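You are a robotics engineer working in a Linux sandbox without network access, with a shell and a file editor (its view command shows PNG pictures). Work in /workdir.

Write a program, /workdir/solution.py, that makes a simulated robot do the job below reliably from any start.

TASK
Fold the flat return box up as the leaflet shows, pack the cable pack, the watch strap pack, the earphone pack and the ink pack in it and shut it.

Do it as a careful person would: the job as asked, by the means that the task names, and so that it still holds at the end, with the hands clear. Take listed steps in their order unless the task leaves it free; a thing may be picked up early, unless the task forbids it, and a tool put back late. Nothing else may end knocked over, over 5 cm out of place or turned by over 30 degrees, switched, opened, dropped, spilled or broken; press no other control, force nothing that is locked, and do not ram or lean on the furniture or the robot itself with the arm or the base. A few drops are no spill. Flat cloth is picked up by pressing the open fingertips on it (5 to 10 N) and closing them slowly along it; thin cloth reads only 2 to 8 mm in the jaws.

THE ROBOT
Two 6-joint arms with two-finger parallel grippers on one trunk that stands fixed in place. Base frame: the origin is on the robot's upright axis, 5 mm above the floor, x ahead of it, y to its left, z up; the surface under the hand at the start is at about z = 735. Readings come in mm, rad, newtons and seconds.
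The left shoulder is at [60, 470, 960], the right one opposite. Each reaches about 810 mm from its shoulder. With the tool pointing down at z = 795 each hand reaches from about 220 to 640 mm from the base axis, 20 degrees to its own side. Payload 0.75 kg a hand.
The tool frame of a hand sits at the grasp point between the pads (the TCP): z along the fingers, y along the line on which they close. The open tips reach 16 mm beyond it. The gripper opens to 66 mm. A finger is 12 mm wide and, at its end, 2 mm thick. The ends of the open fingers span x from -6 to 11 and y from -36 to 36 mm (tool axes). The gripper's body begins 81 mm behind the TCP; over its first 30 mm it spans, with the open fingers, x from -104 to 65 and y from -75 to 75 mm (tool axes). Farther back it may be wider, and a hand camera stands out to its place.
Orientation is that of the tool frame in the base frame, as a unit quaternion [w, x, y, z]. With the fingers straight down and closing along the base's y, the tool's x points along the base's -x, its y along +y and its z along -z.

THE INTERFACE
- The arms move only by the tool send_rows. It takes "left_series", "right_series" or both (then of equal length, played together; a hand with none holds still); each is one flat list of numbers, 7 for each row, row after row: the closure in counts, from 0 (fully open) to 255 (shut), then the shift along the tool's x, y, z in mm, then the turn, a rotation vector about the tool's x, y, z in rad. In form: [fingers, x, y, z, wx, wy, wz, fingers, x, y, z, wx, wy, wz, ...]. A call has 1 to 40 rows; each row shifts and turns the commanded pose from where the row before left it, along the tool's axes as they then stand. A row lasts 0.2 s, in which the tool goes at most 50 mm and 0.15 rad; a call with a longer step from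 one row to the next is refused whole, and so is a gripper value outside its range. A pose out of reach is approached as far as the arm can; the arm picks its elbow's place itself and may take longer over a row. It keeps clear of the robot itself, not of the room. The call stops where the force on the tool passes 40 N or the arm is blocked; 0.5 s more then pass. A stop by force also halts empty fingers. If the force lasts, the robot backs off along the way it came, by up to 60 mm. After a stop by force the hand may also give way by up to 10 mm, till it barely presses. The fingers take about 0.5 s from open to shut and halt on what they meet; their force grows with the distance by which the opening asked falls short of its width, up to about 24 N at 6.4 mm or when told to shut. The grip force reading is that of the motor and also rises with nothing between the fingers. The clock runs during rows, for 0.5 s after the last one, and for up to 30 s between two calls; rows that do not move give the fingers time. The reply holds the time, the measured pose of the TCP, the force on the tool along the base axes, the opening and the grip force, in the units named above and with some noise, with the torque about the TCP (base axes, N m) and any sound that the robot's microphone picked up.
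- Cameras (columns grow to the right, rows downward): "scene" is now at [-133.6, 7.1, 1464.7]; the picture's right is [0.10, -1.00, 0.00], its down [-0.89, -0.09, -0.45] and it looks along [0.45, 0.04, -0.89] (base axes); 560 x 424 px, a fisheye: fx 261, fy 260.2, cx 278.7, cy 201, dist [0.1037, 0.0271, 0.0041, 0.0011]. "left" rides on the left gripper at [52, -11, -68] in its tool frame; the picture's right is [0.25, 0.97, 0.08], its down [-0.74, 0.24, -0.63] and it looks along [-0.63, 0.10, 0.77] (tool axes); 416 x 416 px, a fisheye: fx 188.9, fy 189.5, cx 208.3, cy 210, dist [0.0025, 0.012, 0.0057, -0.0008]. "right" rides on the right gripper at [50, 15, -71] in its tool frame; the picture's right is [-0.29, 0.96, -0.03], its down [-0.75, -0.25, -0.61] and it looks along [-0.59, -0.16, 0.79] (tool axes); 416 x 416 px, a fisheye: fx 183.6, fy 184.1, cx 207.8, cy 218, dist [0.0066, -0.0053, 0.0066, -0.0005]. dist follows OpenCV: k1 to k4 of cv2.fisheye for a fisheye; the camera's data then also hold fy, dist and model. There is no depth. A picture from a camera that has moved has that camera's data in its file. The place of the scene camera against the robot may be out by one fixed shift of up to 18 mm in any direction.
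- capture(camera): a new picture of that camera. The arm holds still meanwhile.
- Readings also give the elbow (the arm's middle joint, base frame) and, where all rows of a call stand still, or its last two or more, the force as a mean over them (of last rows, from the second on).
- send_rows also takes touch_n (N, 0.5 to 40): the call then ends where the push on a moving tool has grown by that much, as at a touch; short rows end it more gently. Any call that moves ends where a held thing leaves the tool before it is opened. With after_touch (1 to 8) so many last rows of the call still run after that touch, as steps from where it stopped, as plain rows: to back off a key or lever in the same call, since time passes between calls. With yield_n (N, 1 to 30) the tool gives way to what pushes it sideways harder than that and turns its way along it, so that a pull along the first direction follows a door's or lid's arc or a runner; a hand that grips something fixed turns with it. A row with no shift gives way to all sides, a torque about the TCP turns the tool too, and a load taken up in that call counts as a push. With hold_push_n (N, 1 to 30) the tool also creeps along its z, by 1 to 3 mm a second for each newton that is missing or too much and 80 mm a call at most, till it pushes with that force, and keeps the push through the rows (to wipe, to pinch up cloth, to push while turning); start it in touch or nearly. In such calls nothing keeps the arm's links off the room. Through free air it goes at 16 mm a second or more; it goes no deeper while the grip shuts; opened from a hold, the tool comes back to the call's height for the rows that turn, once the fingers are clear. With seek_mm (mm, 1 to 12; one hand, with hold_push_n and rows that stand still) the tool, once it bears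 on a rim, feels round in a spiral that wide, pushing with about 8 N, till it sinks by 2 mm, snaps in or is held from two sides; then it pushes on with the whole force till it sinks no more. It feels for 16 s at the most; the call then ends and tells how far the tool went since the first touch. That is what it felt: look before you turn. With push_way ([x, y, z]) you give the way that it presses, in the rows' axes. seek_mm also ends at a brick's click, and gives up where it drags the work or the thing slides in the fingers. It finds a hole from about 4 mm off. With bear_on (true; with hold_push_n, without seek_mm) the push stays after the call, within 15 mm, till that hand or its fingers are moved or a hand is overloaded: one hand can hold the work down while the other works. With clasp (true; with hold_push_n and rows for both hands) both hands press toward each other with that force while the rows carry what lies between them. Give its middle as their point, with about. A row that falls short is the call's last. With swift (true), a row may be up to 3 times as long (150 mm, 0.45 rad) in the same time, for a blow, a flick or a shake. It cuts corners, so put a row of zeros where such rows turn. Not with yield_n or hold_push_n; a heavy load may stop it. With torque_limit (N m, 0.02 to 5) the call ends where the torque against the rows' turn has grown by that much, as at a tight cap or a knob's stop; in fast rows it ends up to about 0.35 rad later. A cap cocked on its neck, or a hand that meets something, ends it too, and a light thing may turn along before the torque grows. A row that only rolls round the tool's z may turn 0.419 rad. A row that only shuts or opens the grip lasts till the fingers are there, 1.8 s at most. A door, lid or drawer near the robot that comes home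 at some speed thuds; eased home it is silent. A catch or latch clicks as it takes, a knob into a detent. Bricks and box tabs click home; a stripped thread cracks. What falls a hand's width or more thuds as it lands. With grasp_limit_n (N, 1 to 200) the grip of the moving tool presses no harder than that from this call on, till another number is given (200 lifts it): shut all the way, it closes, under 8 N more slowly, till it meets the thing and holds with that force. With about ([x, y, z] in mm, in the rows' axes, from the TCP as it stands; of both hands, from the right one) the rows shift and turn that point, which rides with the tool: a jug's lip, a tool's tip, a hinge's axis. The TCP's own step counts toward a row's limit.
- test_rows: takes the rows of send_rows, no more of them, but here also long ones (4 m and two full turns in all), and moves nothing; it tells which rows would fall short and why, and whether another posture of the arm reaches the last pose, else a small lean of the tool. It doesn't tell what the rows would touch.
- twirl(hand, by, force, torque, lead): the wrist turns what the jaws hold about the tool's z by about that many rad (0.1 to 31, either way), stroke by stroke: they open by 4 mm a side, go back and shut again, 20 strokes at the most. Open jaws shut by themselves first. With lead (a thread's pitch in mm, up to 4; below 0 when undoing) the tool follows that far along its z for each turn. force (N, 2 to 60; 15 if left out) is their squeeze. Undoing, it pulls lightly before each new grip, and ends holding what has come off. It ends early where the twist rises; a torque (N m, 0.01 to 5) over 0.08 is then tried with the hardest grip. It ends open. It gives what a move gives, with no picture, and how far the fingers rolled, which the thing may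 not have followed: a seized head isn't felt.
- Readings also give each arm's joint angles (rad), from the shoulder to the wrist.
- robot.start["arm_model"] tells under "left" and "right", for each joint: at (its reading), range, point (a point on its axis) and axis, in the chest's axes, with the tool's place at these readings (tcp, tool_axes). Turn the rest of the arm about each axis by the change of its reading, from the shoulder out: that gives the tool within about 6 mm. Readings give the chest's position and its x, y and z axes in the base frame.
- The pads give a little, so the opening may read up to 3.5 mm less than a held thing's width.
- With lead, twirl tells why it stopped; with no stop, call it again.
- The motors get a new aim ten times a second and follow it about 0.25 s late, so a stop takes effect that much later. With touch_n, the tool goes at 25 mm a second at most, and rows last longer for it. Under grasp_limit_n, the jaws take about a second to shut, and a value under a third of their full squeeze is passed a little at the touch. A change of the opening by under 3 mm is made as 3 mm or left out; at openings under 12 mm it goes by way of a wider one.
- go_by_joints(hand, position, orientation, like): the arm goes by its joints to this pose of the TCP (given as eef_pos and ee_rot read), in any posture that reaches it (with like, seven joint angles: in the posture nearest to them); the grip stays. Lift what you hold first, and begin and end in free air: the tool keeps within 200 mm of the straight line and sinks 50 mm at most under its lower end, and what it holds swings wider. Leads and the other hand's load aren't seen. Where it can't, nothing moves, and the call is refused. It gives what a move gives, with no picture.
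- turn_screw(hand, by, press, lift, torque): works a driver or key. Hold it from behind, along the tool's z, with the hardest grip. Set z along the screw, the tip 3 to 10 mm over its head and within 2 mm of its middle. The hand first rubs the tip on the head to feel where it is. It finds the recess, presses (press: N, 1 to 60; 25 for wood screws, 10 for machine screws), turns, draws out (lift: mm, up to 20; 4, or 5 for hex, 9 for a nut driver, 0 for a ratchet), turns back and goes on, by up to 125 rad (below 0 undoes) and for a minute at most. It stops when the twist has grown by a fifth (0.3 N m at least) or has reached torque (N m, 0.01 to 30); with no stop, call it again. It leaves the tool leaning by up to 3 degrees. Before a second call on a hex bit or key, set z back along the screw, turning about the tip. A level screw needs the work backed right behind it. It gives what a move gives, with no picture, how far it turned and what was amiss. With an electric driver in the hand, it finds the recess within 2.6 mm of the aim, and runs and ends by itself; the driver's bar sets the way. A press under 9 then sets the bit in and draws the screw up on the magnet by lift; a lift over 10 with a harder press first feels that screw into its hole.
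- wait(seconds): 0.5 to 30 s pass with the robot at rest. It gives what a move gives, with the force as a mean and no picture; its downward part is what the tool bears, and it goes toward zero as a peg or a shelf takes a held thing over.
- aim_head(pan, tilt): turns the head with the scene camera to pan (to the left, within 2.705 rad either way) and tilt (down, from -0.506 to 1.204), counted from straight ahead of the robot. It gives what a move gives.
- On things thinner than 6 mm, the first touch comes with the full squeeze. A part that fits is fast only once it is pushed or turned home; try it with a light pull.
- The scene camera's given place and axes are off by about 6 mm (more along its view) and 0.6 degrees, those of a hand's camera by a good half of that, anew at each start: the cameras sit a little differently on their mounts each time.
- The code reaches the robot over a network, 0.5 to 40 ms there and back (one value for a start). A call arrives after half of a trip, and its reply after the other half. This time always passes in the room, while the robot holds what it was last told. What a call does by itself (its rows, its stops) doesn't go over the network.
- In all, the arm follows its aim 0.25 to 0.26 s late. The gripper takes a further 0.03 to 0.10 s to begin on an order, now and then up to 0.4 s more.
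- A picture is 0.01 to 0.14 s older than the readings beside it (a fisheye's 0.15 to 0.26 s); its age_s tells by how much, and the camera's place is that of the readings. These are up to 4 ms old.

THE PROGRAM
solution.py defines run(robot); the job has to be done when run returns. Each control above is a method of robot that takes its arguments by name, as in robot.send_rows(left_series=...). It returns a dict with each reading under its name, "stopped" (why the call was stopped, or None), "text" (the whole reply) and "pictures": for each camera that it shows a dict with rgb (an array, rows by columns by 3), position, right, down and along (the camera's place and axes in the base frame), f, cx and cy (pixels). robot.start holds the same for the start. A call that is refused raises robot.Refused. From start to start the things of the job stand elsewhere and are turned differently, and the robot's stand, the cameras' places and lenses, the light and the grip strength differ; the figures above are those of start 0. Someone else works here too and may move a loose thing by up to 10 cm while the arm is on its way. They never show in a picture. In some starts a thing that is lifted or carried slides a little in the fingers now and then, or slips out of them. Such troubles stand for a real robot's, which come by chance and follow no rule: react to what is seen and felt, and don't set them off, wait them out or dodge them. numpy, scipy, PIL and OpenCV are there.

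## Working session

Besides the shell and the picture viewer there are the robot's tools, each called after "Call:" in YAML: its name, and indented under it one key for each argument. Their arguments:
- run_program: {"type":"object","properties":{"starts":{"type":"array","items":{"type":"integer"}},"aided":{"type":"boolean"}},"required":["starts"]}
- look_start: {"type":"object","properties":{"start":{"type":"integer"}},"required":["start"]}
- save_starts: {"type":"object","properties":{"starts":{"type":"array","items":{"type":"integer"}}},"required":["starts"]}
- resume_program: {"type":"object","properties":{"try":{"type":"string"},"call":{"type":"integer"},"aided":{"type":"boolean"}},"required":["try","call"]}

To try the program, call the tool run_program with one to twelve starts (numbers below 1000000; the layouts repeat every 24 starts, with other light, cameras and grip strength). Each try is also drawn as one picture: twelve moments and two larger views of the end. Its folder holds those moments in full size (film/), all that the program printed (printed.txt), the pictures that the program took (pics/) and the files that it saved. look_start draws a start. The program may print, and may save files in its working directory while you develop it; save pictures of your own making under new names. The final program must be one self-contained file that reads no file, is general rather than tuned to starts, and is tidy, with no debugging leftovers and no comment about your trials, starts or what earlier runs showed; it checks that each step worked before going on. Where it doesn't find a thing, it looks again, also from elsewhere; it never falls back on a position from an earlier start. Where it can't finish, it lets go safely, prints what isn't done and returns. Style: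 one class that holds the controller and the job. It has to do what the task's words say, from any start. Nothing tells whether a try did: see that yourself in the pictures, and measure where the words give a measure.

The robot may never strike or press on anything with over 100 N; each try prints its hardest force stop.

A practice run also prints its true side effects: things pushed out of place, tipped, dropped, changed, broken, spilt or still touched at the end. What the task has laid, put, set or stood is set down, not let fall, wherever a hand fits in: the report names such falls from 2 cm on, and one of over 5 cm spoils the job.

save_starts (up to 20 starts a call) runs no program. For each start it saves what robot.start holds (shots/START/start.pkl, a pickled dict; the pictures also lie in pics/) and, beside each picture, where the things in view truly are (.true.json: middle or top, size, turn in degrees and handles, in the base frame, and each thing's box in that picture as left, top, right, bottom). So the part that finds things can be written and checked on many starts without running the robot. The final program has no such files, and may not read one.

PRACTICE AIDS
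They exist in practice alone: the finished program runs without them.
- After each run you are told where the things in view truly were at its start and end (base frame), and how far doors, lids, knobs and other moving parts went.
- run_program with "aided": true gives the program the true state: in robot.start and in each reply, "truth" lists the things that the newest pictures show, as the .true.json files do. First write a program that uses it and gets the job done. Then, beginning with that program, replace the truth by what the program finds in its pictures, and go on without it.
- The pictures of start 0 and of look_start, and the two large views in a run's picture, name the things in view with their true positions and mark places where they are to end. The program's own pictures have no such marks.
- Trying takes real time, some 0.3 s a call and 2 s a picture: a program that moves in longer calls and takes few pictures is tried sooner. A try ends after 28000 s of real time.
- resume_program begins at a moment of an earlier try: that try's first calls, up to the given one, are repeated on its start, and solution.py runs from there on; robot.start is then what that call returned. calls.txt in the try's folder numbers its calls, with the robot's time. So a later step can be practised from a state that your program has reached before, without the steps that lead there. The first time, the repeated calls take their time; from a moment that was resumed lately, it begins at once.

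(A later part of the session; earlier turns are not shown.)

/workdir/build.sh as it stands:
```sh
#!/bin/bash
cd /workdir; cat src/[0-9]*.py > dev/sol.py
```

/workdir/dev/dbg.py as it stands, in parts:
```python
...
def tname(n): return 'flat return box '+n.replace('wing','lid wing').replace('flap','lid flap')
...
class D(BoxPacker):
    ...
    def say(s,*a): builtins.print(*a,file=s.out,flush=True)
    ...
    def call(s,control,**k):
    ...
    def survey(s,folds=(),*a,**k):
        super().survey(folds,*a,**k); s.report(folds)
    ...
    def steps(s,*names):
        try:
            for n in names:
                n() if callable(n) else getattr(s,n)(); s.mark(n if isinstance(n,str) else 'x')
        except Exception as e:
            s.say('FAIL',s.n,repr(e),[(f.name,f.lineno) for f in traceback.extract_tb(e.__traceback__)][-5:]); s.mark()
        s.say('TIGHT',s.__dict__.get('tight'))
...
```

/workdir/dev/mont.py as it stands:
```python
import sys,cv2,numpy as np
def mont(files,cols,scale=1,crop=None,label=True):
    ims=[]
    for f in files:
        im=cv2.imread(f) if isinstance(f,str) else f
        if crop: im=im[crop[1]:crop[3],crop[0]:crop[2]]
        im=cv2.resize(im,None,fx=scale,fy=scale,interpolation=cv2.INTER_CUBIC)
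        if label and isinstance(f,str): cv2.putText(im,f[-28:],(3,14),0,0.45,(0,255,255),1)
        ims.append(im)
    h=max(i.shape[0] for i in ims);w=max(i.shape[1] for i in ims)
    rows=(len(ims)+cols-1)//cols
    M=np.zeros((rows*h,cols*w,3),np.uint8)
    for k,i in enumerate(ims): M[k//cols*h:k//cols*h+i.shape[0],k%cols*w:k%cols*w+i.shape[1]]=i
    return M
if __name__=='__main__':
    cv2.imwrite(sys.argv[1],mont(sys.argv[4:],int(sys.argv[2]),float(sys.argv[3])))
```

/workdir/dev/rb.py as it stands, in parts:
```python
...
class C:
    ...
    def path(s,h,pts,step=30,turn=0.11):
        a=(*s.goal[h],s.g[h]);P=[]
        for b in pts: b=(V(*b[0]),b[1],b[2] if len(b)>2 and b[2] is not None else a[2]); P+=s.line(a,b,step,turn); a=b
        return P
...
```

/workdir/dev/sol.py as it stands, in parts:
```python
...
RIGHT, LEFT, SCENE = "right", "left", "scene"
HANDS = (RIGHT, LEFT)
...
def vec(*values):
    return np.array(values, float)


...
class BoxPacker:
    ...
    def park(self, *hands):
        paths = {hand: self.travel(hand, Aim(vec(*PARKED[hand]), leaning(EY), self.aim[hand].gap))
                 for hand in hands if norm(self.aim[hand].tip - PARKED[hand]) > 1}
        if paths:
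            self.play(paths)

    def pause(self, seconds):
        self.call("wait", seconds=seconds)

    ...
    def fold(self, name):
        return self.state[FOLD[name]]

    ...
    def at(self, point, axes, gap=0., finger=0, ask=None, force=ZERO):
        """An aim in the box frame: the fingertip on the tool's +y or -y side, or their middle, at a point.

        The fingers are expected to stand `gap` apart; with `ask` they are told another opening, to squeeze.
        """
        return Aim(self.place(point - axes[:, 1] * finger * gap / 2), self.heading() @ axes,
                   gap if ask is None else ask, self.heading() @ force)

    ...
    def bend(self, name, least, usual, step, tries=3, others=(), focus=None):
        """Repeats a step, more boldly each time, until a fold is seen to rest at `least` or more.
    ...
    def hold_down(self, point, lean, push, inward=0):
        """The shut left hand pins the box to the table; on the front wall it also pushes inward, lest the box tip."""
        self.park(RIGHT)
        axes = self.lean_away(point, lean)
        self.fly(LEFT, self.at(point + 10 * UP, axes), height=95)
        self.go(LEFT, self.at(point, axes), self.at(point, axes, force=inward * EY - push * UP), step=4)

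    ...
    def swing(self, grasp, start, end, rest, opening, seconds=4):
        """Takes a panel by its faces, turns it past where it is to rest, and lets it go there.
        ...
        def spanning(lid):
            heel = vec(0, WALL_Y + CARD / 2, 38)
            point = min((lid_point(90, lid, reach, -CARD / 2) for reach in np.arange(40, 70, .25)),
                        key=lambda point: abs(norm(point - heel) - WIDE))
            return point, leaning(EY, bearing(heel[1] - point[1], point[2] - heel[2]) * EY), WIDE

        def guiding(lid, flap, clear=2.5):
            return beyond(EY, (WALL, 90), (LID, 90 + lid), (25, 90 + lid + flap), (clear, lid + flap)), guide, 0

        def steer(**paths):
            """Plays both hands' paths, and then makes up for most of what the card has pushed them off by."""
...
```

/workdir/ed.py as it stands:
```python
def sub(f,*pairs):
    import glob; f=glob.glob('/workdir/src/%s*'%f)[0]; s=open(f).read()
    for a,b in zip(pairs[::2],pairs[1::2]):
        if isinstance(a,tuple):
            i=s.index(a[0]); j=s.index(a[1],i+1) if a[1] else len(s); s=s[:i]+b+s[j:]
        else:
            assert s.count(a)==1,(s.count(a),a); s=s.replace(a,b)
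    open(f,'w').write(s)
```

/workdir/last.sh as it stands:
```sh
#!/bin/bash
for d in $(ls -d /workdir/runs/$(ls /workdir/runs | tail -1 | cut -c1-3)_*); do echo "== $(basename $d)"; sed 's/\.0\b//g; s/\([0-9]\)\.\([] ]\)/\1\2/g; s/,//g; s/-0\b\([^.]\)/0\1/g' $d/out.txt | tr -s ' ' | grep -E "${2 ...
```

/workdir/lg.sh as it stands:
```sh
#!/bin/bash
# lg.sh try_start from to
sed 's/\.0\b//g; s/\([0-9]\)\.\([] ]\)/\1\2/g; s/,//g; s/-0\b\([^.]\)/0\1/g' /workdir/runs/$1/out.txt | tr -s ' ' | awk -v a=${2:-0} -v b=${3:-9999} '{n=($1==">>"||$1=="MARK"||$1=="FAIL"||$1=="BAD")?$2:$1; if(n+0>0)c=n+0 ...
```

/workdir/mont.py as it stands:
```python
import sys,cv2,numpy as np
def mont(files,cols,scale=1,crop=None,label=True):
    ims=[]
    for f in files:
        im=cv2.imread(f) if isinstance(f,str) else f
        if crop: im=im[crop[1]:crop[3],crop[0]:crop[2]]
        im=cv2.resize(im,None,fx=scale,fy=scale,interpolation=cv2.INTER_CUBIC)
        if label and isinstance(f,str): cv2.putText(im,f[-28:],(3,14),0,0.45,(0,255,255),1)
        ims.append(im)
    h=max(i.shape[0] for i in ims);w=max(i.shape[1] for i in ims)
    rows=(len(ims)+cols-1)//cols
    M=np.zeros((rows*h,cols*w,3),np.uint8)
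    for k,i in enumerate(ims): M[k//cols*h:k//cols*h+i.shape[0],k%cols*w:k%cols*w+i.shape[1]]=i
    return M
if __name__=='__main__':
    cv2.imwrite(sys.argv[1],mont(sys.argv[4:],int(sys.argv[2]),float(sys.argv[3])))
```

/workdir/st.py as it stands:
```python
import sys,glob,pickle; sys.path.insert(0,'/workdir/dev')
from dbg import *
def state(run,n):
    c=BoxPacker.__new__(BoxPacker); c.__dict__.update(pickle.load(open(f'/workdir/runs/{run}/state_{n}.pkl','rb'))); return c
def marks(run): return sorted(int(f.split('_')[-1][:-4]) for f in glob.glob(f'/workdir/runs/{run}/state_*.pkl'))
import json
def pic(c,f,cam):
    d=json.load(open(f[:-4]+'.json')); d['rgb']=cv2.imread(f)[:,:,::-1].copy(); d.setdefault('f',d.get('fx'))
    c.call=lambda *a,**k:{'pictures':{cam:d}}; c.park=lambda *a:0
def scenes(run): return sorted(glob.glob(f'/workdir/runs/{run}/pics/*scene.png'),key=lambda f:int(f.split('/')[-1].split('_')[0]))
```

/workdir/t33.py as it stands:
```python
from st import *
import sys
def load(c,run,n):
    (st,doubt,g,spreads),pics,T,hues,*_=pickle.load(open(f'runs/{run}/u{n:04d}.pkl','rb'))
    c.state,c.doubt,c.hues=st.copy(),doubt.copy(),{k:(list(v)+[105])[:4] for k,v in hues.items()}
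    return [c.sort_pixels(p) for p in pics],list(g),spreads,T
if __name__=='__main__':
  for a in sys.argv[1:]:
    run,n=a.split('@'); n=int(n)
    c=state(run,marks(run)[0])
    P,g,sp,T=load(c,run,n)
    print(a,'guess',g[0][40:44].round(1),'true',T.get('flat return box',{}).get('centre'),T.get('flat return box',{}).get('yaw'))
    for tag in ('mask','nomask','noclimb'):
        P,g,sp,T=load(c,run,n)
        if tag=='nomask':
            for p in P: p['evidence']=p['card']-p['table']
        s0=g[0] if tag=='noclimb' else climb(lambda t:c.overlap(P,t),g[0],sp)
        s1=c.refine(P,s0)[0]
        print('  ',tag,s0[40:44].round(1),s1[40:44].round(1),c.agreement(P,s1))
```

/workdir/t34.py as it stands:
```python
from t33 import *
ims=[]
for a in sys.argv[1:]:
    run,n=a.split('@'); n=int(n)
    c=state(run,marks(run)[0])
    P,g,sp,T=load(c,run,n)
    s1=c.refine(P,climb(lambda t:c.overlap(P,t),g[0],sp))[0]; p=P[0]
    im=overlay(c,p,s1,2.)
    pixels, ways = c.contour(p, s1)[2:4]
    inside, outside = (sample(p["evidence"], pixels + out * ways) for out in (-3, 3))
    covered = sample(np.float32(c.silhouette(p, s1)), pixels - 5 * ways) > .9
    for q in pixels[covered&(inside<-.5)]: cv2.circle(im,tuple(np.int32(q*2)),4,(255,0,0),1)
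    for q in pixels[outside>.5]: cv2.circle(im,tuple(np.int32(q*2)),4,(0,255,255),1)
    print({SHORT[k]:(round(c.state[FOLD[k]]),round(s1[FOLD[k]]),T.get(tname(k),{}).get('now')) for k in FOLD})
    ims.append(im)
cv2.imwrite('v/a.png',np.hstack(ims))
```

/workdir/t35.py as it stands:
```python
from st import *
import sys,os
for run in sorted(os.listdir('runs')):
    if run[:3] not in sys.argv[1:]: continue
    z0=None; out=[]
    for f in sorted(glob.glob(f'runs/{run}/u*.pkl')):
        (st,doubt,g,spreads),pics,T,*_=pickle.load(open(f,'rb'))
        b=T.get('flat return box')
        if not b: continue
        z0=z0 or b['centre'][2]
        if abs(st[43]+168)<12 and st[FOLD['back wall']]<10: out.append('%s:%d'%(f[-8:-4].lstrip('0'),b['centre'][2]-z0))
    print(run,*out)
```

```bash
cd /workdir && ./lg.sh 147_start103 535 620 | cut -c1-150; echo; ./lg.sh 147_start100 60 330 | grep -v ' send ' | cut -c1-130;  echo; ./lg.sh 147_start102 400 620 | cut -c1-150; python t35.py 147 | grep 106; cd runs/147_start103; ls p05[5-9]* p06*; python ../../mont.py ../../v/a.png 3 .8 p0576_right.jpg p0578_right.jpg p0578_scene.jpg p0580_right.jpg p0582_scene.jpg p0600_right.jpg
```

```text
535 1082s ink p [-43 -25] [41 54]
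MARK 535 pack_all 1082
537 1085s [ 314 -148 -168] e -4 -2 0 108/0 wt=84(77) iw=95(102)
565 1146s [ 315 -138 -169] e -2 1 0 131/0 wt=84(77) bw=82(86) lid=89(86) flap=95(91)
MARK 570 shut 1160
 BAD 576 survey 68/67
 BAD 578 survey 153/207
 BAD 580 survey 53/65
582 1188s [ 426 -281 -123] e -1 -1 0 304/14 wt=85(74) rbe=94(88) rw=91(96)
600 1231s [ 427 -280 -123] e 1 1 0 187/1 iw=106(91) lid=40(39) rbe=94(88) lbe=94(89)
FAIL 601 RuntimeError('the lid has come open') [('steps' 77) ('finish' 1523) ('require' 255)]
TIGHT None

63 108s [ 321 -109 -89] e 0 1 0 142/0 rs=24(23)
69 121s [ 319 -107 -89] e -2 2 0 135/0 rs=40(39)
76 136s [ 321 -104 -89] e 0 1 0 136/0 rs=68(68)
84 164s [ 322 -102 -88] e -1 1 0 156/0 rs=88(87) rfe=-12(-11) rbe=-11(-11)
92 179s [ 342 -299 -11] e 0 -1 0 184/0
100 192s [ 427 -302 -9] e 1 1 0 214/2
110 214s [ 430 -302 -9] e 1 1 0 204/5 ls=20(20)
117 229s [ 433 -301 -9] e 2 1 0 186/3 ls=34(37)
124 244s [ 437 -300 -9] e 1 2 0 200/2 ls=68(68)
132 272s [ 440 -299 -9] e 2 3 0 191/0 ls=87(86) lfe=-8(-8) lbe=-7(-8)
MARK 132 fold_sides 272
140 285s [ 365 -309 10] e 0 1 0 213/0
147 301s [ 364 -307 9] e 0 2 0 157/1
158 328s [ 360 -308 9] e -3 1 0 130/0 rfe=86
169 356s [ 362 -307 9] e -1 2 0 122/0 lfe=86(90)
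181 381s [ 363 -306 9] e 0 2 0 104/0 iw=15 lfe=86(90)
190 403s [ 363 -309 9] e 1 -1 0 154/0 fw=38 iw=14(12) lfe=86(90)
201 424s [ 363 -308 9] e 1 0 0 167/0 fw=35 wt=0(4) iw=42(37) lfe=86(90)
216 460s [ 340 -210 -95] e 0 -1 0 240/2 rfe=86(90) lfe=86(90)
237 493s [ 341 -208 -95] e 0 0 0 136/0 fw=89(89) wt=85(84) iw=95(96)
MARK 237 fold_front 493
245 512s [ 322 -150 -167] e -1 0 0 141/0
250 524s [ 323 -148 -167] e 0 1 0 112/0
261 552s [ 323 -148 -167] e 0 0 0 136/0 rbe=92(89)
273 584s [ 322 -148 -167] e 0 0 0 131/0 lbe=92(89)
284 619s [ 320 -147 -167] e -2 1 0 132/1 wt=85(78) iw=95(101) bw=39(38)
290 633s [ 320 -147 -167] e 0 1 0 104/1 wt=85(78) iw=95(101)
302 661s [ 320 -147 -168] e -1 0 0 136/0 wt=84(78) iw=95(101) rw=67(65)
310 684s [ 320 -146 -168] e 0 0 0 156/0 wt=84(78) iw=95(101) rw=95(94)
322 716s [ 319 -146 -169] e -1 -1 0 156/0 wt=84(78) iw=95(101) lw=66

400 873s [ 313 -153 -173] e -3 -1 0 213/0 wt=84(80) iw=95(99) rw=90(95)
 >> 427 send stopped in row 16 (right hand): LEFT
watch strap pack: it slipped from the fingers
431 924s [ 311 -154 -173] e -5 -1 0 155/0 wt=84(80) iw=95(99) rw=90(95)
457 960s watch [ 30 -30] [18 70]
461 970s [ 310 -139 -174] e -3 -2 0 213/7 wt=84(80) rw=90(95)
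499 1035s earph [39 25] [42 48]
504 1050s [ 310 -139 -174] e -3 -2 0 200/8 wt=84(80) rbe=89(84) rw=90(95)
 >> 515 send stopped in row 6 (left hand): LEFT
ink pack: it slipped from the fingers
551 1123s ink p [-41 -22] [40 51]
MARK 551 pack_all 1123
553 1126s [ 308 -140 -173] e -5 -3 0 193/0 wt=84(80) rbe=89(84) rw=90(95)
580 1185s [ 308 -137 -175] e -3 -1 0 86/0 wt=84(80) bw=88(87) lid=87(91) flap=87(88)
MARK 585 shut 1198
589 1212s [ 423 -308 -123] e -1 0 0 118/2
606 1246s [ 424 -308 -123] e 174/1 lid=85(88)
MARK 607 finish 1251
TIGHT None
147_start106 284:0 291:4 293:3 305:3 317:1
p0565_right.jpg
p0576_right.jpg
p0578_right.jpg
p0578_scene.jpg
p0580_right.jpg
p0582_right.jpg
p0582_scene.jpg
p0600_right.jpg
```

```bash
cd /workdir && ./lg.sh 147_start103 320 400 | cut -c1-130; python - <<'E'
from ed import sub
sub(3,'self.bend("flap", 55, 70, lambda attempt: self.swing(grasp, self.fold("flap"), 125, 70, 50))','self.bend("flap", 46, 58, lambda attempt: self.swing(grasp, self.fold("flap"), 110, 58, 50))')
sub(4,'self.at(*guiding(angle, 70, 12)))','self.at(*guiding(angle, 62, 12)))',
'[guiding(angle, 70, 8)] + [guiding(angle, flap) for flap in range(70, 111, 8)]','[guiding(angle, 62, 8)] + [guiding(angle, flap) for flap in range(62, 111, 8)]')
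E
./build.sh
cat > solution.py <<'E'
import sys; sys.path.insert(0,'/workdir/dev')
from dbg import *
def run(robot):
    c=D(robot,('147_start106',284)); c.verbose=['hold_down']; c.split=1
    c.tr=lambda w:str(c.fresh.get('flat return box',{}).get('centre'))
    c.steps(lambda:(c.hold_down(vec(0, -65.7, 48), 45, 16, inward=2.5),c.survey()))
E
```

```text
323 712s [ 327 -142 -167] e 0 -2 0 104/2 wt=85(77) iw=95(102) rw=91(96)
335 745s [ 326 -141 -168] e -1 -1 0 108/0 wt=85(77) iw=95(102) rw=91(96) lw=66
 >> 339 send stopped in row 20 (right hand): LEFT
344 766s [ 321 -141 -171] e -1 -2 0 149/0 wt=85(77) iw=95(102) lw=91
356 792s [ 320 -137 -171] e -2 1 0 147/0 wt=85(77) iw=95(102) flap=69(69)
MARK 357 fold_back 799
361 806s [ 321 -140 -171] e -1 -1 0 181/0 wt=85(77) iw=95(102)
395 858s cable [-35 28] [38 69]
399 867s [ 322 -140 -171] e 0 -2 0 186/0 wt=84(77) iw=95(102)
```

Call:
resume_program:
  try: "147_start106"
  call: 284
  aided: true

```text
start 106: the program ran to its end; ended at 620 s after 11 calls; force stops 0; side effects: goods tray was pushed out of place; flat box roll is still touched; picture: runs/148_start106/film.png
truly, at the start (base frame, mm): flat return box middle [336.0, -281.0, 734.0], turned -57.0 degrees; cable pack middle [353.0, 91.0, 745.0], turned 114.0 degrees; flat return box inside top [337.0, -280.0, 736.0], turned -57.0 degrees; watch strap pack middle [392.0, 7.0, 746.0], turned 148.0 degrees; earphone pack middle [290.0, 37.0, 746.0], turned -76.0 degrees; ink pack middle [322.0, -28.0, 746.0], turned -178.0 degrees; flat return box right side middle [395.0, -373.0, 734.0], turned to 0.0 degrees (shut 90.0, open 0.0); flat return box right front ear middle [315.0, -424.0, 734.0], turned to -0.0 degrees (shut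 90.0, open 0.0); flat return box right back ear middle [471.0, -323.0, 734.0], turned to 0.0 degrees (shut 90.0, open 0.0); goods tray middle [339.0, 31.0, 739.0], turned -66.0 degrees; flat return box front wall middle [258.0, -331.0, 734.0], turned to -0.0 degrees (shut 90.0, open 0.0); flat return box back wall middle [413.0, -231.0, 734.0], turned to -0.0 degrees (shut 90.0, open 0.0); flat return box wall top middle [237.0, -345.0, 734.0], turned to -0.0 degrees (shut 90.0, open 0.0); flat return box inner wall middle [215.0, -359.0, 734.0], turned to 0.0 degrees (shut 90.0, open 0.0); flat return box right lid wing middle [541.0, -266.0, 734.0], turned to 0.0 degrees (shut 90.0, open 0.0); flat return box left side middle [277.0, -189.0, 734.0], turned to 0.0 degrees (shut 90.0, open 0.0)
truly, at the end (base frame, mm): flat return box middle [324.0, -151.0, 736.0], turned -168.0 degrees; cable pack middle [339.0, 229.0, 745.0], turned 113.0 degrees; flat return box inside top [325.0, -153.0, 737.0], turned -168.0 degrees; watch strap pack middle [376.0, 145.0, 746.0], turned 146.0 degrees; earphone pack middle [275.0, 177.0, 746.0], turned -77.0 degrees; ink pack middle [306.0, 112.0, 746.0], turned -180.0 degrees; flat return box wall top middle [310.0, -86.0, 780.0], turned to 81.4 degrees (shut 90.0, open 0.0); flat return box front wall middle [310.0, -83.0, 757.0], turned to 89.4 degrees (shut 90.0, open 0.0); flat return box inner wall middle [311.0, -90.0, 758.0], turned to 97.6 degrees (shut 90.0, open 0.0); flat return box left front ear middle [367.0, -74.0, 757.0], turned to 89.6 degrees (shut 90.0, open 0.0); flat return box right front ear middle [253.0, -99.0, 757.0], turned to 89.6 degrees (shut 90.0, open 0.0); flat return box right side middle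 [239.0, -169.0, 758.0], turned to 88.8 degrees (shut 90.0, open 0.0); flat return box left side middle [409.0, -133.0, 758.0], turned to 88.8 degrees (shut 90.0, open 0.0); flat return box right back ear middle [254.0, -259.0, 760.0], turned to -8.3 degrees (shut 90.0, open 0.0); flat return box back wall middle [343.0, -241.0, 737.0], turned to -0.6 degrees (shut 90.0, open 0.0); flat return box left back ear middle [432.0, -221.0, 760.0], turned to -9.3 degrees (shut 90.0, open 0.0)
truly, parts that move: flat return box right side turns from 90 (shut) to 0 (open) degrees: 0 at the start, 0 to 145.9 on the way, 88.8 at the end; flat return box right front ear turns from 90 (shut) to 0 (open) degrees: -0 at the start, -22.3 to 153.3 on the way, 89.6 at the end; flat return box right back ear turns from 90 (shut) to 0 (open) degrees: 0 at the start, -22.7 to 0 on the way, -8.3 at the end; flat return box front wall turns from 90 (shut) to 0 (open) degrees: -0 at the start, -0.2 to 90.6 on the way, 89.4 at the end; flat return box back wall turns from 90 (shut) to 0 (open) degrees: -0 at the start, -1 to 4.2 on the way, -0.6 at the end; flat return box wall top turns from 90 (shut) to 0 (open) degrees: -0 at the start, -3.5 to 84 on the way, 81.4 at the end; flat return box inner wall turns from 90 (shut) to 0 (open) degrees: 0 at the start, 0 to 128.3 on the way, 97.6 at the end; flat return box right lid wing turns from 90 (shut) to 0 (open) degrees: 0 at the start, 0 to 0.1 on the way, 0.1 at the end
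```

```bash
cd /workdir && ./last.sh 60 | cut -c1-160; python t34.py 147_start106@291 >/dev/null
```

```text
== 148_start106
 285 send r [ 49.6 318 227.9] e [ 4 0 2] g 65.9 0 F [-3 0 0] [324 -152 734]
 286 send l [ 1.8 -66.7 58.2] e [ 2 -1 0] g 0 22 F [ 2 -4 1] [324 -152 734]
 289 send l [ 0.9 -67.5 55 ] e [ 1 -2 0] g 0 23 F [0 -1 2] [324 -152 734]
 290 send l [ 1.5 -67.6 50.9] e [ 2 -2 0] g 0 23 F [ 1 -4 1] [324 -152 734]
 291 send l [ 1.4 -66.4 48.4] e [ 1 -1 0] g 0 22 F [ 2 -4 1] [324 -152 734]
 292 send l [ 1.3 -67.4 47.9] e [ 1 -2 0] g 0 23 F [0 1 14] [324 -151 736]
 293 send l [ 1.2 -67.4 47.7] e [ 1 -2 0] g 0 22 F [-1 4 22] [324 -151 736]
295 620s [ 321 -148 -168] e -2 2 -1 115/0 lfe=85(90)
MARK 295 x 620
TIGHT None
```

View /workdir/v/a.png

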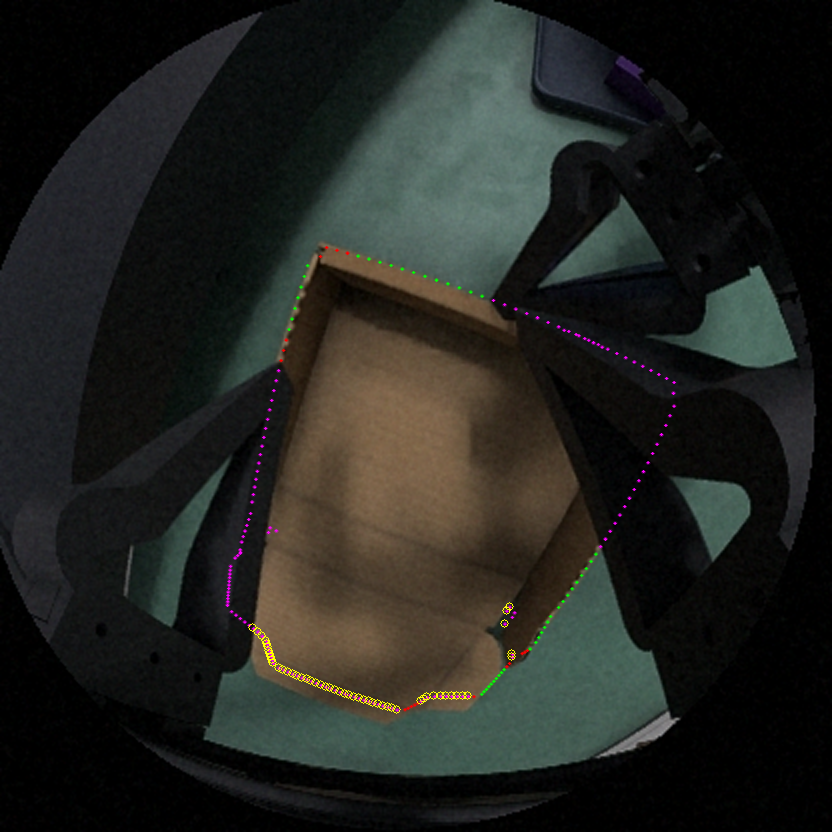

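```bash
cd /workdir && python t35.py 145 147 | awk '{print $1, $(NF-3), $(NF-2), $(NF-1), $NF}' | tr '\n' ';'; python - <<'E'
from ed import sub
sub(3,'self.hold_down(vec(0, -65.7, 48), 45, 16, inward=2.5)','self.hold_down(vec(0, -65, 48), 45, 16, inward=4)')
E
./build.sh
cat > solution.py <<'E'
import sys; sys.path.insert(0,'/workdir/dev')
from dbg import *
def run(robot):
    c=D(robot,('147_start103',344)); c.verbose=['tuck_lid']; c.watch=['back wall','lid','flap']
    def w():
        for t in (1,5,10,30,30):
            c.pause(t); c.call('capture',camera='scene'); c.say(t,c.T[tname('lid')]['now'],c.T[tname('flap')]['now'])
    c.steps('fold_flap','shut',lambda:c.park(*HANDS),w)
E
```

```text
145_start108 258:0 265:1 277:0 289:0;145_start116 106:0 118:0 130:0 142:0;145_start123 271:0 278:0 288:0 299:0;145_start142 252:0 259:2 270:1 282:0;145_start146 239:1 246:1 257:1 269:1;145_start147 267:0 274:0 285:0 296:0;145_start153 255:0 262:0 272:0 282:0;145_start58 258:0 265:2 277:3 289:3;147_start100 245:0 250:1 261:0 273:0;147_start101 265:0 272:0 283:0 295:0;147_start102 246:0 253:1 265:0 276:0;147_start103 252:0 259:1 271:0 283:0;147_start104 248:0 255:1 266:0 278:0;147_start105 253:0 260:2 272:0 284:0;147_start106 291:4 293:3 305:3 317:1;147_start116 257:0 264:0 276:0 288:0;147_start122 249:1 256:1 268:1 280:1;147_start140 262:0 267:1 278:0 290:0;147_start156 244:0 251:0 263:0 275:0;147_start58 268:0 275:2 286:1 297:1;
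```

Call:
resume_program:
  try: "147_start103"
  call: 344
  aided: true

```text
start 103: the program ran to its end; ended at 861 s after 39 calls; force stops 1, the hardest at 40 N; side effects: goods tray was pushed out of place; flat box hangs over the edge; picture: runs/149_start103/film.png
truly, at the start (base frame, mm): flat return box middle [479.0, -287.0, 745.0], turned 165.0 degrees; cable pack middle [437.0, 9.0, 757.0], turned -157.0 degrees; flat return box inside top [479.0, -289.0, 747.0], turned 165.0 degrees; watch strap pack middle [438.0, 94.0, 757.0], turned -55.0 degrees; earphone pack middle [544.0, 22.0, 758.0], turned 133.0 degrees; ink pack middle [533.0, 102.0, 758.0], turned 10.0 degrees; goods tray middle [484.0, 44.0, 750.0], turned 95.0 degrees; flat return box right front ear middle [398.0, -168.0, 745.0], turned to -0.0 degrees (shut 90.0, open 0.0); flat return box right side middle [374.0, -259.0, 745.0], turned to 0.0 degrees (shut 90.0, open 0.0); flat return box front wall middle [502.0, -198.0, 745.0], turned to -0.0 degrees (shut 90.0, open 0.0); flat return box wall top middle [509.0, -173.0, 745.0], turned to -0.0 degrees (shut 90.0, open 0.0); flat return box inner wall middle [515.0, -148.0, 745.0], turned to 0.0 degrees (shut 90.0, open 0.0); flat return box right back ear middle [351.0, -348.0, 745.0], turned to 0.0 degrees (shut 90.0, open 0.0); flat return box back wall middle [456.0, -376.0, 745.0], turned to -0.0 degrees (shut 90.0, open 0.0); flat return box right lid wing middle [338.0, -437.0, 745.0], turned to 0.0 degrees (shut 90.0, open 0.0); flat return box left front ear middle [609.0, -223.0, 745.0], turned to -0.0 degrees (shut 90.0, open 0.0)
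truly, at the end (base frame, mm): flat return box middle [284.0, -71.0, 745.0], turned -156.0 degrees; cable pack middle [295.0, 103.0, 757.0], turned -158.0 degrees; flat return box inside top [284.0, -72.0, 747.0], turned -156.0 degrees; watch strap pack middle [296.0, 188.0, 757.0], turned -55.0 degrees; earphone pack middle [402.0, 115.0, 758.0], turned 132.0 degrees; ink pack middle [392.0, 196.0, 758.0], turned 9.0 degrees; flat return box lid flap middle [366.0, -254.0, 872.0], turned to 57.6 degrees (shut 90.0, open 0.0); goods tray middle [342.0, 138.0, 750.0], turned 94.0 degrees; flat return box right lid wing middle [270.0, -236.0, 829.0], turned to 95.8 degrees (shut 90.0, open 0.0); flat return box lid middle [347.0, -211.0, 814.0], turned to 0.4 degrees (shut 90.0, open 0.0); flat return box wall top middle [257.0, -11.0, 791.0], turned to 76.5 degrees (shut 90.0, open 0.0); flat return box left lid wing middle [418.0, -170.0, 829.0], turned to 91.4 degrees (shut 90.0, open 0.0); flat return box front wall middle [255.0, -8.0, 768.0], turned to 89.5 degrees (shut 90.0, open 0.0); flat return box inner wall middle [258.0, -14.0, 770.0], turned to 102.4 degrees (shut 90.0, open 0.0); flat return box left side middle [363.0, -35.0, 768.0], turned to 89.7 degrees (shut 90.0, open 0.0); flat return box right front ear middle [204.0, -34.0, 768.0], turned to 89.6 degrees (shut 90.0, open 0.0)
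truly, parts that move: flat return box right front ear turns from 90 (shut) to 0 (open) degrees: -0 at the start, -31.5 to 154.5 on the way, 89.6 at the end; flat return box right side turns from 90 (shut) to 0 (open) degrees: 0 at the start, 0 to 147.4 on the way, 90.2 at the end; flat return box front wall turns from 90 (shut) to 0 (open) degrees: -0 at the start, -0.2 to 90.7 on the way, 89.5 at the end; flat return box wall top turns from 90 (shut) to 0 (open) degrees: -0 at the start, -2.7 to 84.5 on the way, 76.5 at the end; flat return box inner wall turns from 90 (shut) to 0 (open) degrees: 0 at the start, -0.2 to 130 on the way, 102.4 at the end; flat return box right back ear turns from 90 (shut) to 0 (open) degrees: 0 at the start, -31.4 to 151.5 on the way, 88.5 at the end; flat return box back wall turns from 90 (shut) to 0 (open) degrees: -0 at the start, -0.8 to 80.9 on the way, 38.8 at the end; flat return box right lid wing turns from 90 (shut) to 0 (open) degrees: 0 at the start, 0 to 172 on the way, 95.8 at the end
```

```bash
cd /workdir && ./last.sh 60 | cut -c1-130
```

```text
== 149_start103
355 790s [ 320 -138 -171] e -2 0 0 144/0 wt=85(77) iw=95(102) flap=58
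MARK 355 fold_flap 790
358 798s [ 321 -141 -171] e -1 -1 0 152/0 wt=85(77) iw=95(102)
 359 send r [ 33.3 326.3 216.8] e [ 0 -1 3] g 65.8 0 F [-4 0 0] bw39 lid0 flap58
 360 send l [ -1.2 -85.6 44 ] e [-1 1 6] g 0 23 F [ 1 -3 2] bw? lid? flap58
 363 send l [ 0.3 -72 38 ] e [ 0 0 0] g 0 23 F [ 2 -4 2] bw? lid? flap58
 364 send r [ -3.4 249.7 60.4] e [-3 0 2] g 65.8 0 F [ 2 0 2] bw? lid0 flap58
 367 send r [-9.8 76.8 66.1] e [-10 16 -1] g 65.5 0 F [ 3 10 5] bw46 lid? flap?
 >> 368 send stopped in row 9 (right hand): the force on the tool passed its limit at 40 N (the readings are from after the stop)
 368 send r [-25.7 81.8 72.8] e [-26 39 17] g 65.8 0 F [-1 0 1] bw46 lid1 flap?
lid: a hand ran into something
 BAD 373 survey 44/48
 BAD 375 survey 161/138
 BAD 377 survey 45/25
 BAD 379 survey 184/107
 BAD 381 survey 80/40
 BAD 383 survey 206/133
FAIL 383 RuntimeError("the box isn't to be made out") [('steps' 77) ('shut' 1500) ('bend' 933) ('survey' 63) ('survey' 857)]
TIGHT None
```

```bash
cd /workdir && sed -i "s/c.steps('fold_flap','shut'/c.steps('fold_flap',lambda:c.park(LEFT),'pack_all','shut'/" solution.py
```

```text
(no output)
```

Call:
resume_program:
  try: "147_start103"
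  call: 344
  aided: true

```text
start 103: the program ran to its end; ended at 1243 s after 234 calls; force stops 0; side effects: goods tray was pushed out of place; picture: runs/150_start103/film.png
truly, at the start (base frame, mm): flat return box middle [479.0, -287.0, 745.0], turned 165.0 degrees; cable pack middle [437.0, 9.0, 757.0], turned -157.0 degrees; flat return box inside top [479.0, -289.0, 747.0], turned 165.0 degrees; watch strap pack middle [438.0, 94.0, 757.0], turned -55.0 degrees; earphone pack middle [544.0, 22.0, 758.0], turned 133.0 degrees; ink pack middle [533.0, 102.0, 758.0], turned 10.0 degrees; goods tray middle [484.0, 44.0, 750.0], turned 95.0 degrees; flat return box right front ear middle [398.0, -168.0, 745.0], turned to -0.0 degrees (shut 90.0, open 0.0); flat return box right side middle [374.0, -259.0, 745.0], turned to 0.0 degrees (shut 90.0, open 0.0); flat return box front wall middle [502.0, -198.0, 745.0], turned to -0.0 degrees (shut 90.0, open 0.0); flat return box wall top middle [509.0, -173.0, 745.0], turned to -0.0 degrees (shut 90.0, open 0.0); flat return box inner wall middle [515.0, -148.0, 745.0], turned to 0.0 degrees (shut 90.0, open 0.0); flat return box right back ear middle [351.0, -348.0, 745.0], turned to 0.0 degrees (shut 90.0, open 0.0); flat return box back wall middle [456.0, -376.0, 745.0], turned to -0.0 degrees (shut 90.0, open 0.0); flat return box right lid wing middle [338.0, -437.0, 745.0], turned to 0.0 degrees (shut 90.0, open 0.0); flat return box left front ear middle [609.0, -223.0, 745.0], turned to -0.0 degrees (shut 90.0, open 0.0)
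truly, at the end (base frame, mm): flat return box middle [316.0, -133.0, 745.0], turned -172.0 degrees; cable pack middle [350.0, -157.0, 756.0], turned -82.0 degrees; flat return box inside top [316.0, -134.0, 747.0], turned -172.0 degrees; earphone pack middle [276.0, -161.0, 757.0], turned 98.0 degrees; ink pack middle [349.0, -107.0, 757.0], turned 98.0 degrees; goods tray middle [342.0, 138.0, 750.0], turned 94.0 degrees; flat return box back wall middle [325.0, -202.0, 768.0], turned to 87.4 degrees (shut 90.0, open 0.0); flat return box right back ear middle [264.0, -206.0, 768.0], turned to 89.4 degrees (shut 90.0, open 0.0); flat return box left back ear middle [385.0, -190.0, 768.0], turned to 89.4 degrees (shut 90.0, open 0.0); flat return box lid middle [317.0, -140.0, 787.0], turned to 95.4 degrees (shut 90.0, open 0.0); flat return box wall top middle [307.0, -67.0, 790.0], turned to 89.6 degrees (shut 90.0, open 0.0); flat return box front wall middle [307.0, -64.0, 768.0], turned to 89.4 degrees (shut 90.0, open 0.0); flat return box right lid wing middle [237.0, -148.0, 770.0], turned to 95.6 degrees (shut 90.0, open 0.0); flat return box inner wall middle [307.0, -70.0, 768.0], turned to 91.0 degrees (shut 90.0, open 0.0); flat return box right side middle [230.0, -144.0, 768.0], turned to 90.2 degrees (shut 90.0, open 0.0); flat return box lid flap middle [308.0, -75.0, 766.0], turned to 82.5 degrees (shut 90.0, open 0.0)
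truly, parts that move: flat return box right front ear turns from 90 (shut) to 0 (open) degrees: -0 at the start, -0 to 89.6 on the way, 89.6 at the end; flat return box right side turns from 90 (shut) to 0 (open) degrees: 0 at the start, 0 to 90.2 on the way, 90.2 at the end; flat return box front wall turns from 90 (shut) to 0 (open) degrees: -0 at the start, -0 to 90.6 on the way, 89.4 at the end; flat return box wall top turns from 90 (shut) to 0 (open) degrees: -0 at the start, -0 to 89.6 on the way, 89.6 at the end; flat return box inner wall turns from 90 (shut) to 0 (open) degrees: 0 at the start, 0 to 102.1 on the way, 91 at the end; flat return box right back ear turns from 90 (shut) to 0 (open) degrees: 0 at the start, 0 to 90.1 on the way, 89.4 at the end; flat return box back wall turns from 90 (shut) to 0 (open) degrees: -0 at the start, -0 to 90.6 on the way, 87.4 at the end; flat return box right lid wing turns from 90 (shut) to 0 (open) degrees: 0 at the start, 0 to 96 on the way, 95.6 at the end
```

```bash
cd /workdir && ./last.sh 60 | cut -c1-130
```

```text
== 150_start103
356 791s [ 320 -138 -171] e -2 0 0 143/0 wt=85(77) iw=95(102) flap=58(58)
MARK 356 fold_flap 791
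MARK 357 x 797
361 804s [ 322 -140 -171] e 0 -2 0 182/0 wt=85(77) iw=95(102)
394 856s cable [-28 26] [38 68]
398 865s [ 321 -140 -171] e -1 -2 0 201/0 wt=84(77) iw=95(102)
 433 watch r [ 265 -101 181 29 65] q0.15 e -16 14 a84 s-1 -1
 435 watch r [276 -93 10 30 74] q0.01 e -5 22 a-87 s0 8
 439 watch r [ 269 -101 161 20 70] q0.12 e -12 13 a64 s-10 4
439 929s watch [ 36 -30] [30 67]
443 940s [ 320 -138 -172] e -1 -2 0 199/0 wt=84(77) iw=95(102)
481 998s earph [41 23] [41 46]
485 1008s [ 320 -138 -172] e -1 -2 0 189/0 wt=84(77) iw=95(102)
 >> 509 send stopped in row 7 (right hand): LEFT
ink pack: it slipped from the fingers
513 1059s [ 317 -139 -172] e -4 -3 0 134/0 wt=84(77) iw=95(102)
532 1083s ink p [-41 -22] [40 52]
MARK 532 pack_all 1083
534 1086s [ 318 -138 -172] e -3 -1 0 108/0 wt=84(77) iw=95(102)
 535 send r [ 27.3 327.8 212.5] e [ 2 -4 -1] g 65.8 0 F [-4 0 1] bw38 lid0 flap58
 536 send l [ -1.3 -88.5 33.7] e [-1 -2 -4] g 0 23 F [ 1 -3 2] bw38 lid? flap58
 539 send l [ -0.4 -74.5 37.7] e [0 -3 0] g 0 23 F [ 2 -4 2] bw38 lid? flap58
 540 send r [ 0.7 244.9 59.1] e [ 1 -5 1] g 65.8 0 F [ 3 -1 2] bw? lid0 flap58
 543 send r [-3.9 63.8 71.2] e [-4 3 4] g 65.8 0 F [1 4 2] bw91 lid25 flap58
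 544 send r [-5.5 45.4 61.2] e [-6 3 6] g 65.8 0 F [ 1 2 -2] bw91 lid58 flap58
 545 send r [-0.5 44.4 56.8] e [-4 4 6] g 66.1 0 F [-2 1 4] bw91 lid63 flap58
 546 send r [ 1 42.7 54.3] e [-3 4 4] g 65.8 0 F [-1 2 3] bw91 lid66 flap58
 547 send r [ 0.6 41.7 55.2] e [-3 3 4] g 65.8 0 F [ 2 1 0] bw91 lid65 flap58
 548 send l [ 0.7 -77.2 91.4] e [ 1 -2 -1] g 0 23 F [ 1 -4 1] bw91 lid65 flap58
 550 send r [-0.9 42.8 56.5] e [-4 4 5] g 66.1 0 F [3 3 1] bw86 lid69 flap107
 550 send l [ -5.7 -54.2 70.3] e [-6 -2 -3] g 0 23 F [ 1 -7 2] bw86 lid69 flap107
 551 send r [-1.2 43.9 54.9] e [-5 5 5] g 66.1 0 F [-1 2 3] bw85 lid72 flap108
 551 send l [ -1.4 -52.2 74.1] e [-5 -1 -2] g 0 23 F [-2 1 -3] bw85 lid72 flap108
 552 send r [-2.1 41.7 52.6] e [-6 5 5] g 66.1 0 F [3 4 0] bw86 lid75 flap110
 552 send l [ 0.1 -55 61.2] e [-5 -2 -2] g 0 23 F [-1 -2 1] bw86 lid75 flap110
 553 send r [-2.2 39.8 50.6] e [-8 5 5] g 66.1 0 F [2 4 2] bw88 lid78 flap110
 553 send l [ 0.6 -56.7 49.4] e [-4 -3 -3] g 0 23 F [ 2 -6 1] bw88 lid78 flap110
 554 send r [-2 39.1 49.8] e [-9 5 8] g 65.8 0 F [2 5 5] bw89 lid81 flap113
 555 send r [-0.5 40.9 48 ] e [-9 7 8] g 65.8 0 F [2 5 5] bw86 lid84 flap107
 556 send l [ -0.9 -88.8 59.2] e [-1 1 1] g 0 23 F [-3 4 -3] bw87 lid85 flap91
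 557 send r [ 3.4 33.1 42.1] e [-6 2 7] g 65.8 0 F [1 2 3] bw90 lid91 flap89
 558 send r [ 3.2 34 41 ] e [-4 0 7] g 65.8 0 F [4 2 3] bw88 lid95 flap85
562 1146s [ 314 -132 -173] e -2 -1 0 76/0 wt=84(77) bw=87(87) lid=91(95) flap=88(84)
MARK 567 shut 1160
MARK 568 x 1164
1 95.4 82.5
5 95.4 82.5
10 95.4 82.5
30 95.4 82.5
30 95.4 82.5
MARK 578 x 1243
TIGHT None
```

```bash
cd /workdir && python - <<'E'
from ed import sub
sub(4,'''(85, 88, 91, 91)))) > 83, "the lid is blocked")
        steer(right=[spanning(93)])
        self.pause(8)
''','''(85, 88, 89, 89)))) > 83, "the lid is blocked")
''')
E
./build.sh
cat > solution.py <<'E'
import sys; sys.path.insert(0,'/workdir/dev')
from dbg import *
def run(robot):
    c=D(robot,('150_start103',534)); c.verbose=['tuck_lid']; c.watch=['back wall','lid','flap']
    tr=c.tr; c.tr=lambda w:tr(w)+' '+str(c.fresh.get('flat return box',{}).get('centre'))
    go=c.go
    def g(h,*a,**k):
        c.split=3 if len(a)==5 and h==RIGHT else 0
        go(h,*a,**k); c.split=0
    c.go=g; c.dump=lambda:{}
    def w():
        for t in (1,10):
            c.pause(t); c.call('capture',camera='scene'); c.say(t,c.T[tname('lid')]['now'],c.T[tname('flap')]['now'])
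    c.steps('shut',lambda:c.park(*HANDS),w)
E
```

```text
(no output)
```

Call:
resume_program:
  try: "150_start103"
  call: 534
  aided: true

```text
start 103: the program ran to its end; ended at 1266 s after 109 calls; force stops 1, the hardest at 40 N; side effects: goods tray was pushed out of place; picture: runs/151_start103/film.png
truly, at the start (base frame, mm): flat return box middle [479.0, -287.0, 745.0], turned 165.0 degrees; cable pack middle [437.0, 9.0, 757.0], turned -157.0 degrees; flat return box inside top [479.0, -289.0, 747.0], turned 165.0 degrees; watch strap pack middle [438.0, 94.0, 757.0], turned -55.0 degrees; earphone pack middle [544.0, 22.0, 758.0], turned 133.0 degrees; ink pack middle [533.0, 102.0, 758.0], turned 10.0 degrees; goods tray middle [484.0, 44.0, 750.0], turned 95.0 degrees; flat return box right front ear middle [398.0, -168.0, 745.0], turned to -0.0 degrees (shut 90.0, open 0.0); flat return box right side middle [374.0, -259.0, 745.0], turned to 0.0 degrees (shut 90.0, open 0.0); flat return box front wall middle [502.0, -198.0, 745.0], turned to -0.0 degrees (shut 90.0, open 0.0); flat return box wall top middle [509.0, -173.0, 745.0], turned to -0.0 degrees (shut 90.0, open 0.0); flat return box inner wall middle [515.0, -148.0, 745.0], turned to 0.0 degrees (shut 90.0, open 0.0); flat return box right back ear middle [351.0, -348.0, 745.0], turned to 0.0 degrees (shut 90.0, open 0.0); flat return box back wall middle [456.0, -376.0, 745.0], turned to -0.0 degrees (shut 90.0, open 0.0); flat return box right lid wing middle [338.0, -437.0, 745.0], turned to 0.0 degrees (shut 90.0, open 0.0); flat return box left front ear middle [609.0, -223.0, 745.0], turned to -0.0 degrees (shut 90.0, open 0.0)
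truly, at the end (base frame, mm): flat return box middle [378.0, 51.0, 814.0], turned -177.0 degrees; cable pack middle [336.0, 22.0, 753.0], turned -107.0 degrees; flat return box inside top [378.0, 49.0, 813.0], turned -177.0 degrees; watch strap pack middle [291.0, -13.0, 759.0], turned 106.0 degrees; earphone pack middle [344.0, 41.0, 773.0], turned 94.0 degrees; ink pack middle [390.0, 198.0, 758.0], turned 9.0 degrees; flat return box front wall middle [391.0, 83.0, 878.0], turned to 89.6 degrees (shut 90.0, open 0.0); flat return box inner wall middle [390.0, 77.0, 874.0], turned to 103.1 degrees (shut 90.0, open 0.0); flat return box wall top middle [395.0, 64.0, 891.0], turned to 75.7 degrees (shut 90.0, open 0.0); goods tray middle [342.0, 141.0, 750.0], turned 94.0 degrees; flat return box right side middle [298.0, 30.0, 848.0], turned to 89.8 degrees (shut 90.0, open 0.0); flat return box left side middle [467.0, 40.0, 809.0], turned to 89.3 degrees (shut 90.0, open 0.0); flat return box right back ear middle [315.0, -15.0, 795.0], turned to 87.6 degrees (shut 90.0, open 0.0); flat return box lid flap middle [395.0, -159.0, 832.0], turned to 62.3 degrees (shut 90.0, open 0.0); flat return box back wall middle [371.0, -19.0, 765.0], turned to 46.7 degrees (shut 90.0, open 0.0); flat return box left back ear middle [434.0, -8.0, 768.0], turned to 88.1 degrees (shut 90.0, open 0.0)
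truly, parts that move: flat return box right front ear turns from 90 (shut) to 0 (open) degrees: -0 at the start, -0 to -0 on the way, -0 at the end; flat return box right side turns from 90 (shut) to 0 (open) degrees: 0 at the start, 0 to 90.2 on the way, 89.8 at the end; flat return box front wall turns from 90 (shut) to 0 (open) degrees: -0 at the start, -0 to 90.6 on the way, 89.6 at the end; flat return box wall top turns from 90 (shut) to 0 (open) degrees: -0 at the start, -0 to 76.8 on the way, 75.7 at the end; flat return box inner wall turns from 90 (shut) to 0 (open) degrees: 0 at the start, 0 to 103.1 on the way, 103.1 at the end; flat return box right back ear turns from 90 (shut) to 0 (open) degrees: 0 at the start, 0 to 102.1 on the way, 87.6 at the end; flat return box back wall turns from 90 (shut) to 0 (open) degrees: -0 at the start, -0 to 91 on the way, 46.7 at the end; flat return box right lid wing turns from 90 (shut) to 0 (open) degrees: 0 at the start, 0 to 96 on the way, 95.8 at the end
```

```bash
cd /workdir && ./last.sh 60 | cut -c1-130 | grep -v 'send l'
```

```text
== 151_start103
 >> 562 send stopped in row 9 (right hand): the arm was blocked (hand on something outside)
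 562 send r [-33.3 88.2 63.4] e [-33 46 8] g 65.5 0 F [0 0 0] bw46 lid1 flap? [346 -134 787]
lid: a hand ran into something
 BAD 567 survey 33/106
569 1129s [ 349 -97 -176] e 1 -3 0 280/33 wt=84(76) iw=95(102) bw=23(37) lid=-2(0) flap=65(58)
 573 send r [ -3.6 262.2 28.2] e [-4 -2 9] g 63.3 0 F [ 8 4 24] bw? lid0 flap58 [348 -94 763]
 576 send r [ -3.4 260.8 28.3] e [-3 11 5] g 64.1 0 F [ 2 11 18] bw? lid0 flap58 [348 -94 763]
 577 send r [ -5.3 252.1 28.4] e [-5 18 1] g 65.2 0 F [ 0 13 11] bw? lid0 flap58 [348 -95 763]
 578 send r [ 5.6 220.6 33.2] e [ 6 -2 -7] g 65.5 0 F [-3 1 -4] bw44 lid1 flap58 [348 -94 763]
 579 send r [ 5.3 208.8 45 ] e [ 5 -2 -7] g 65.5 0 F [-4 1 -3] bw50 lid1 flap58 [348 -94 763]
 580 send r [ 5.4 197.1 56.6] e [ 5 -1 -8] g 65.5 0 F [-3 1 -3] bw55 lid2 flap58 [348 -94 763]
 581 send r [ 5.5 186.6 68.6] e [ 5 1 -8] g 65.5 0 F [-2 1 -2] bw58 lid3 flap58 [348 -95 765]
 582 send r [ 5.4 174.2 81.6] e [ 5 0 -7] g 65.5 0 F [-3 0 -3] bw58 lid3 flap58 [348 -96 768]
 583 send r [ 3.8 159.3 87.2] e [ 4 -1 -8] g 65.5 0 F [2 1 0] bw58 lid3 flap58 [349 -97 772]
 584 send r [ 1.5 143.9 84.1] e [ 1 0 -7] g 65.5 0 F [ 2 0 2] bw58 lid3 flap58 [349 -97 774]
 585 send r [ 1.8 128.2 78.5] e [ 2 1 -8] g 65.5 0 F [2 2 1] bw64 lid3 flap58 [349 -97 775]
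 586 send r [ 1.4 112.1 73.3] e [ 1 1 -8] g 65.5 0 F [2 1 2] bw72 lid3 flap? [349 -97 776]
 587 send r [ 0.4 97.6 67.8] e [ 0 2 -8] g 65.5 0 F [3 3 2] bw73 lid0 flap? [349 -97 785]
 588 send r [-1.1 85.1 63.4] e [-1 4 -9] g 65.5 0 F [2 4 2] bw90 lid0 flap? [350 -97 783]
 589 send r [-11.3 81.2 60.2] e [-11 16 -8] g 65.2 0 F [ 3 11 5] bw91 lid0 flap? [355 -91 781]
 590 send r [-14.8 80.5 58.4] e [-15 20 -9] g 65 0 F [ 1 13 5] bw91 lid0 flap? [357 -90 780]
 >> 591 send stopped in row 9 (right hand): the arm was blocked (hand on something outside)
 591 send r [-44.9 89.2 56.3] e [-45 47 1] g 65.5 0 F [-1 1 0] bw89 lid0 flap? [367 -87 775]
lid: a hand ran into something
 BAD 596 survey 41/39
 BAD 598 survey 183/169
 BAD 600 survey 49/59
 BAD 602 survey 153/142
604 1195s [ 368 -90 -170] e 0 -10 -1 93/18 wt=84(76) iw=95(102) bw=33(43) lid=-41(0) flap=97(58) rw=91(96)
 605 send r [ 94.8 368 210.9] e [ 1 -1 -3] g 65.8 0 F [-3 0 0] bw43 lid0 flap58 [368 -81 793]
 610 send r [ 1.6 251.2 44.9] e [ 2 -2 -6] g 65.8 0 F [ 3 -1 1] bw? lid0 flap58 [368 -81 793]
 613 send r [ 4.2 235.3 49.9] e [ 4 -3 -2] g 65.8 0 F [-3 2 -2] bw? lid0 flap58 [368 -81 793]
 614 send r [ 3.6 220.2 51.6] e [ 4 -2 -2] g 65.8 0 F [-3 0 -3] bw? lid0 flap58 [368 -81 793]
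 615 send r [ 4.2 207.6 62 ] e [ 4 -1 -2] g 65.8 0 F [-3 1 -2] bw? lid0 flap58 [367 -75 790]
 616 send r [ 3.6 193.3 72.5] e [ 4 -1 -3] g 65.8 0 F [-3 1 -2] bw? lid0 flap58 [366 -63 785]
 617 send r [ 3.3 179.3 83.8] e [ 3 -1 -2] g 65.8 1 F [-4 2 -2] bw50 lid0 flap63 [366 -57 789]
 618 send r [ 2.6 166.1 93.5] e [ 3 0 -4] g 65.8 0 F [-4 1 -2] bw57 lid2 flap69 [366 -57 789]
 619 send r [ 3.9 149 88.3] e [ 4 0 -4] g 65.8 1 F [0 1 2] bw63 lid2 flap63 [366 -47 793]
 620 send r [ 4.6 132.3 82 ] e [ 5 0 -6] g 65.8 0 F [1 1 1] bw66 lid3 flap62 [366 -33 798]
 621 send r [ -0.1 116.9 81.2] e [0 0 -2] g 65.8 1 F [3 1 1] bw72 lid4 flap62 [366 -23 802]
 622 send r [ -0.2 103 75.8] e [0 2 -2] g 65.8 1 F [2 2 1] bw76 lid4 flap62 [365 -15 809]
 623 send r [-2.2 90.3 70.3] e [-2 5 -3] g 65.8 1 F [3 4 1] bw84 lid6 flap62 [365 -13 811]
 624 send r [-4.1 80.3 66.7] e [-4 10 -3] g 66.1 1 F [3 5 2] bw90 lid14 flap62 [365 -19 814]
 625 send r [-8.2 76.5 64.5] e [-8 16 -3] g 66.1 1 F [2 8 2] bw91 lid20 flap62 [365 -22 816]
 626 send r [-9.7 57.8 54.6] e [-10 15 -1] g 66.1 1 F [ 0 8 -1] bw91 lid37 flap62 [368 -35 825]
 627 send r [-7.2 56.2 53.2] e [-14 24 -3] g 66.1 2 F [-7 8 0] bw91 lid40 flap62 [369 -38 826]
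 628 send r [-4.5 55 55.2] e [-17 28 -3] g 66.1 2 F [-7 11 1] bw91 lid42 flap62 [369 -38 826]
lid: a hand is held back
 BAD 633 survey 38/42
 BAD 635 survey 107/118
 BAD 637 survey 36/16
 BAD 639 survey 115/98
 BAD 641 survey 34/34
 BAD 643 survey 141/156
FAIL 643 RuntimeError("the box isn't to be made out") [('steps' 77) ('shut' 1498) ('bend' 933) ('survey' 63) ('survey' 857)]
TIGHT None
```

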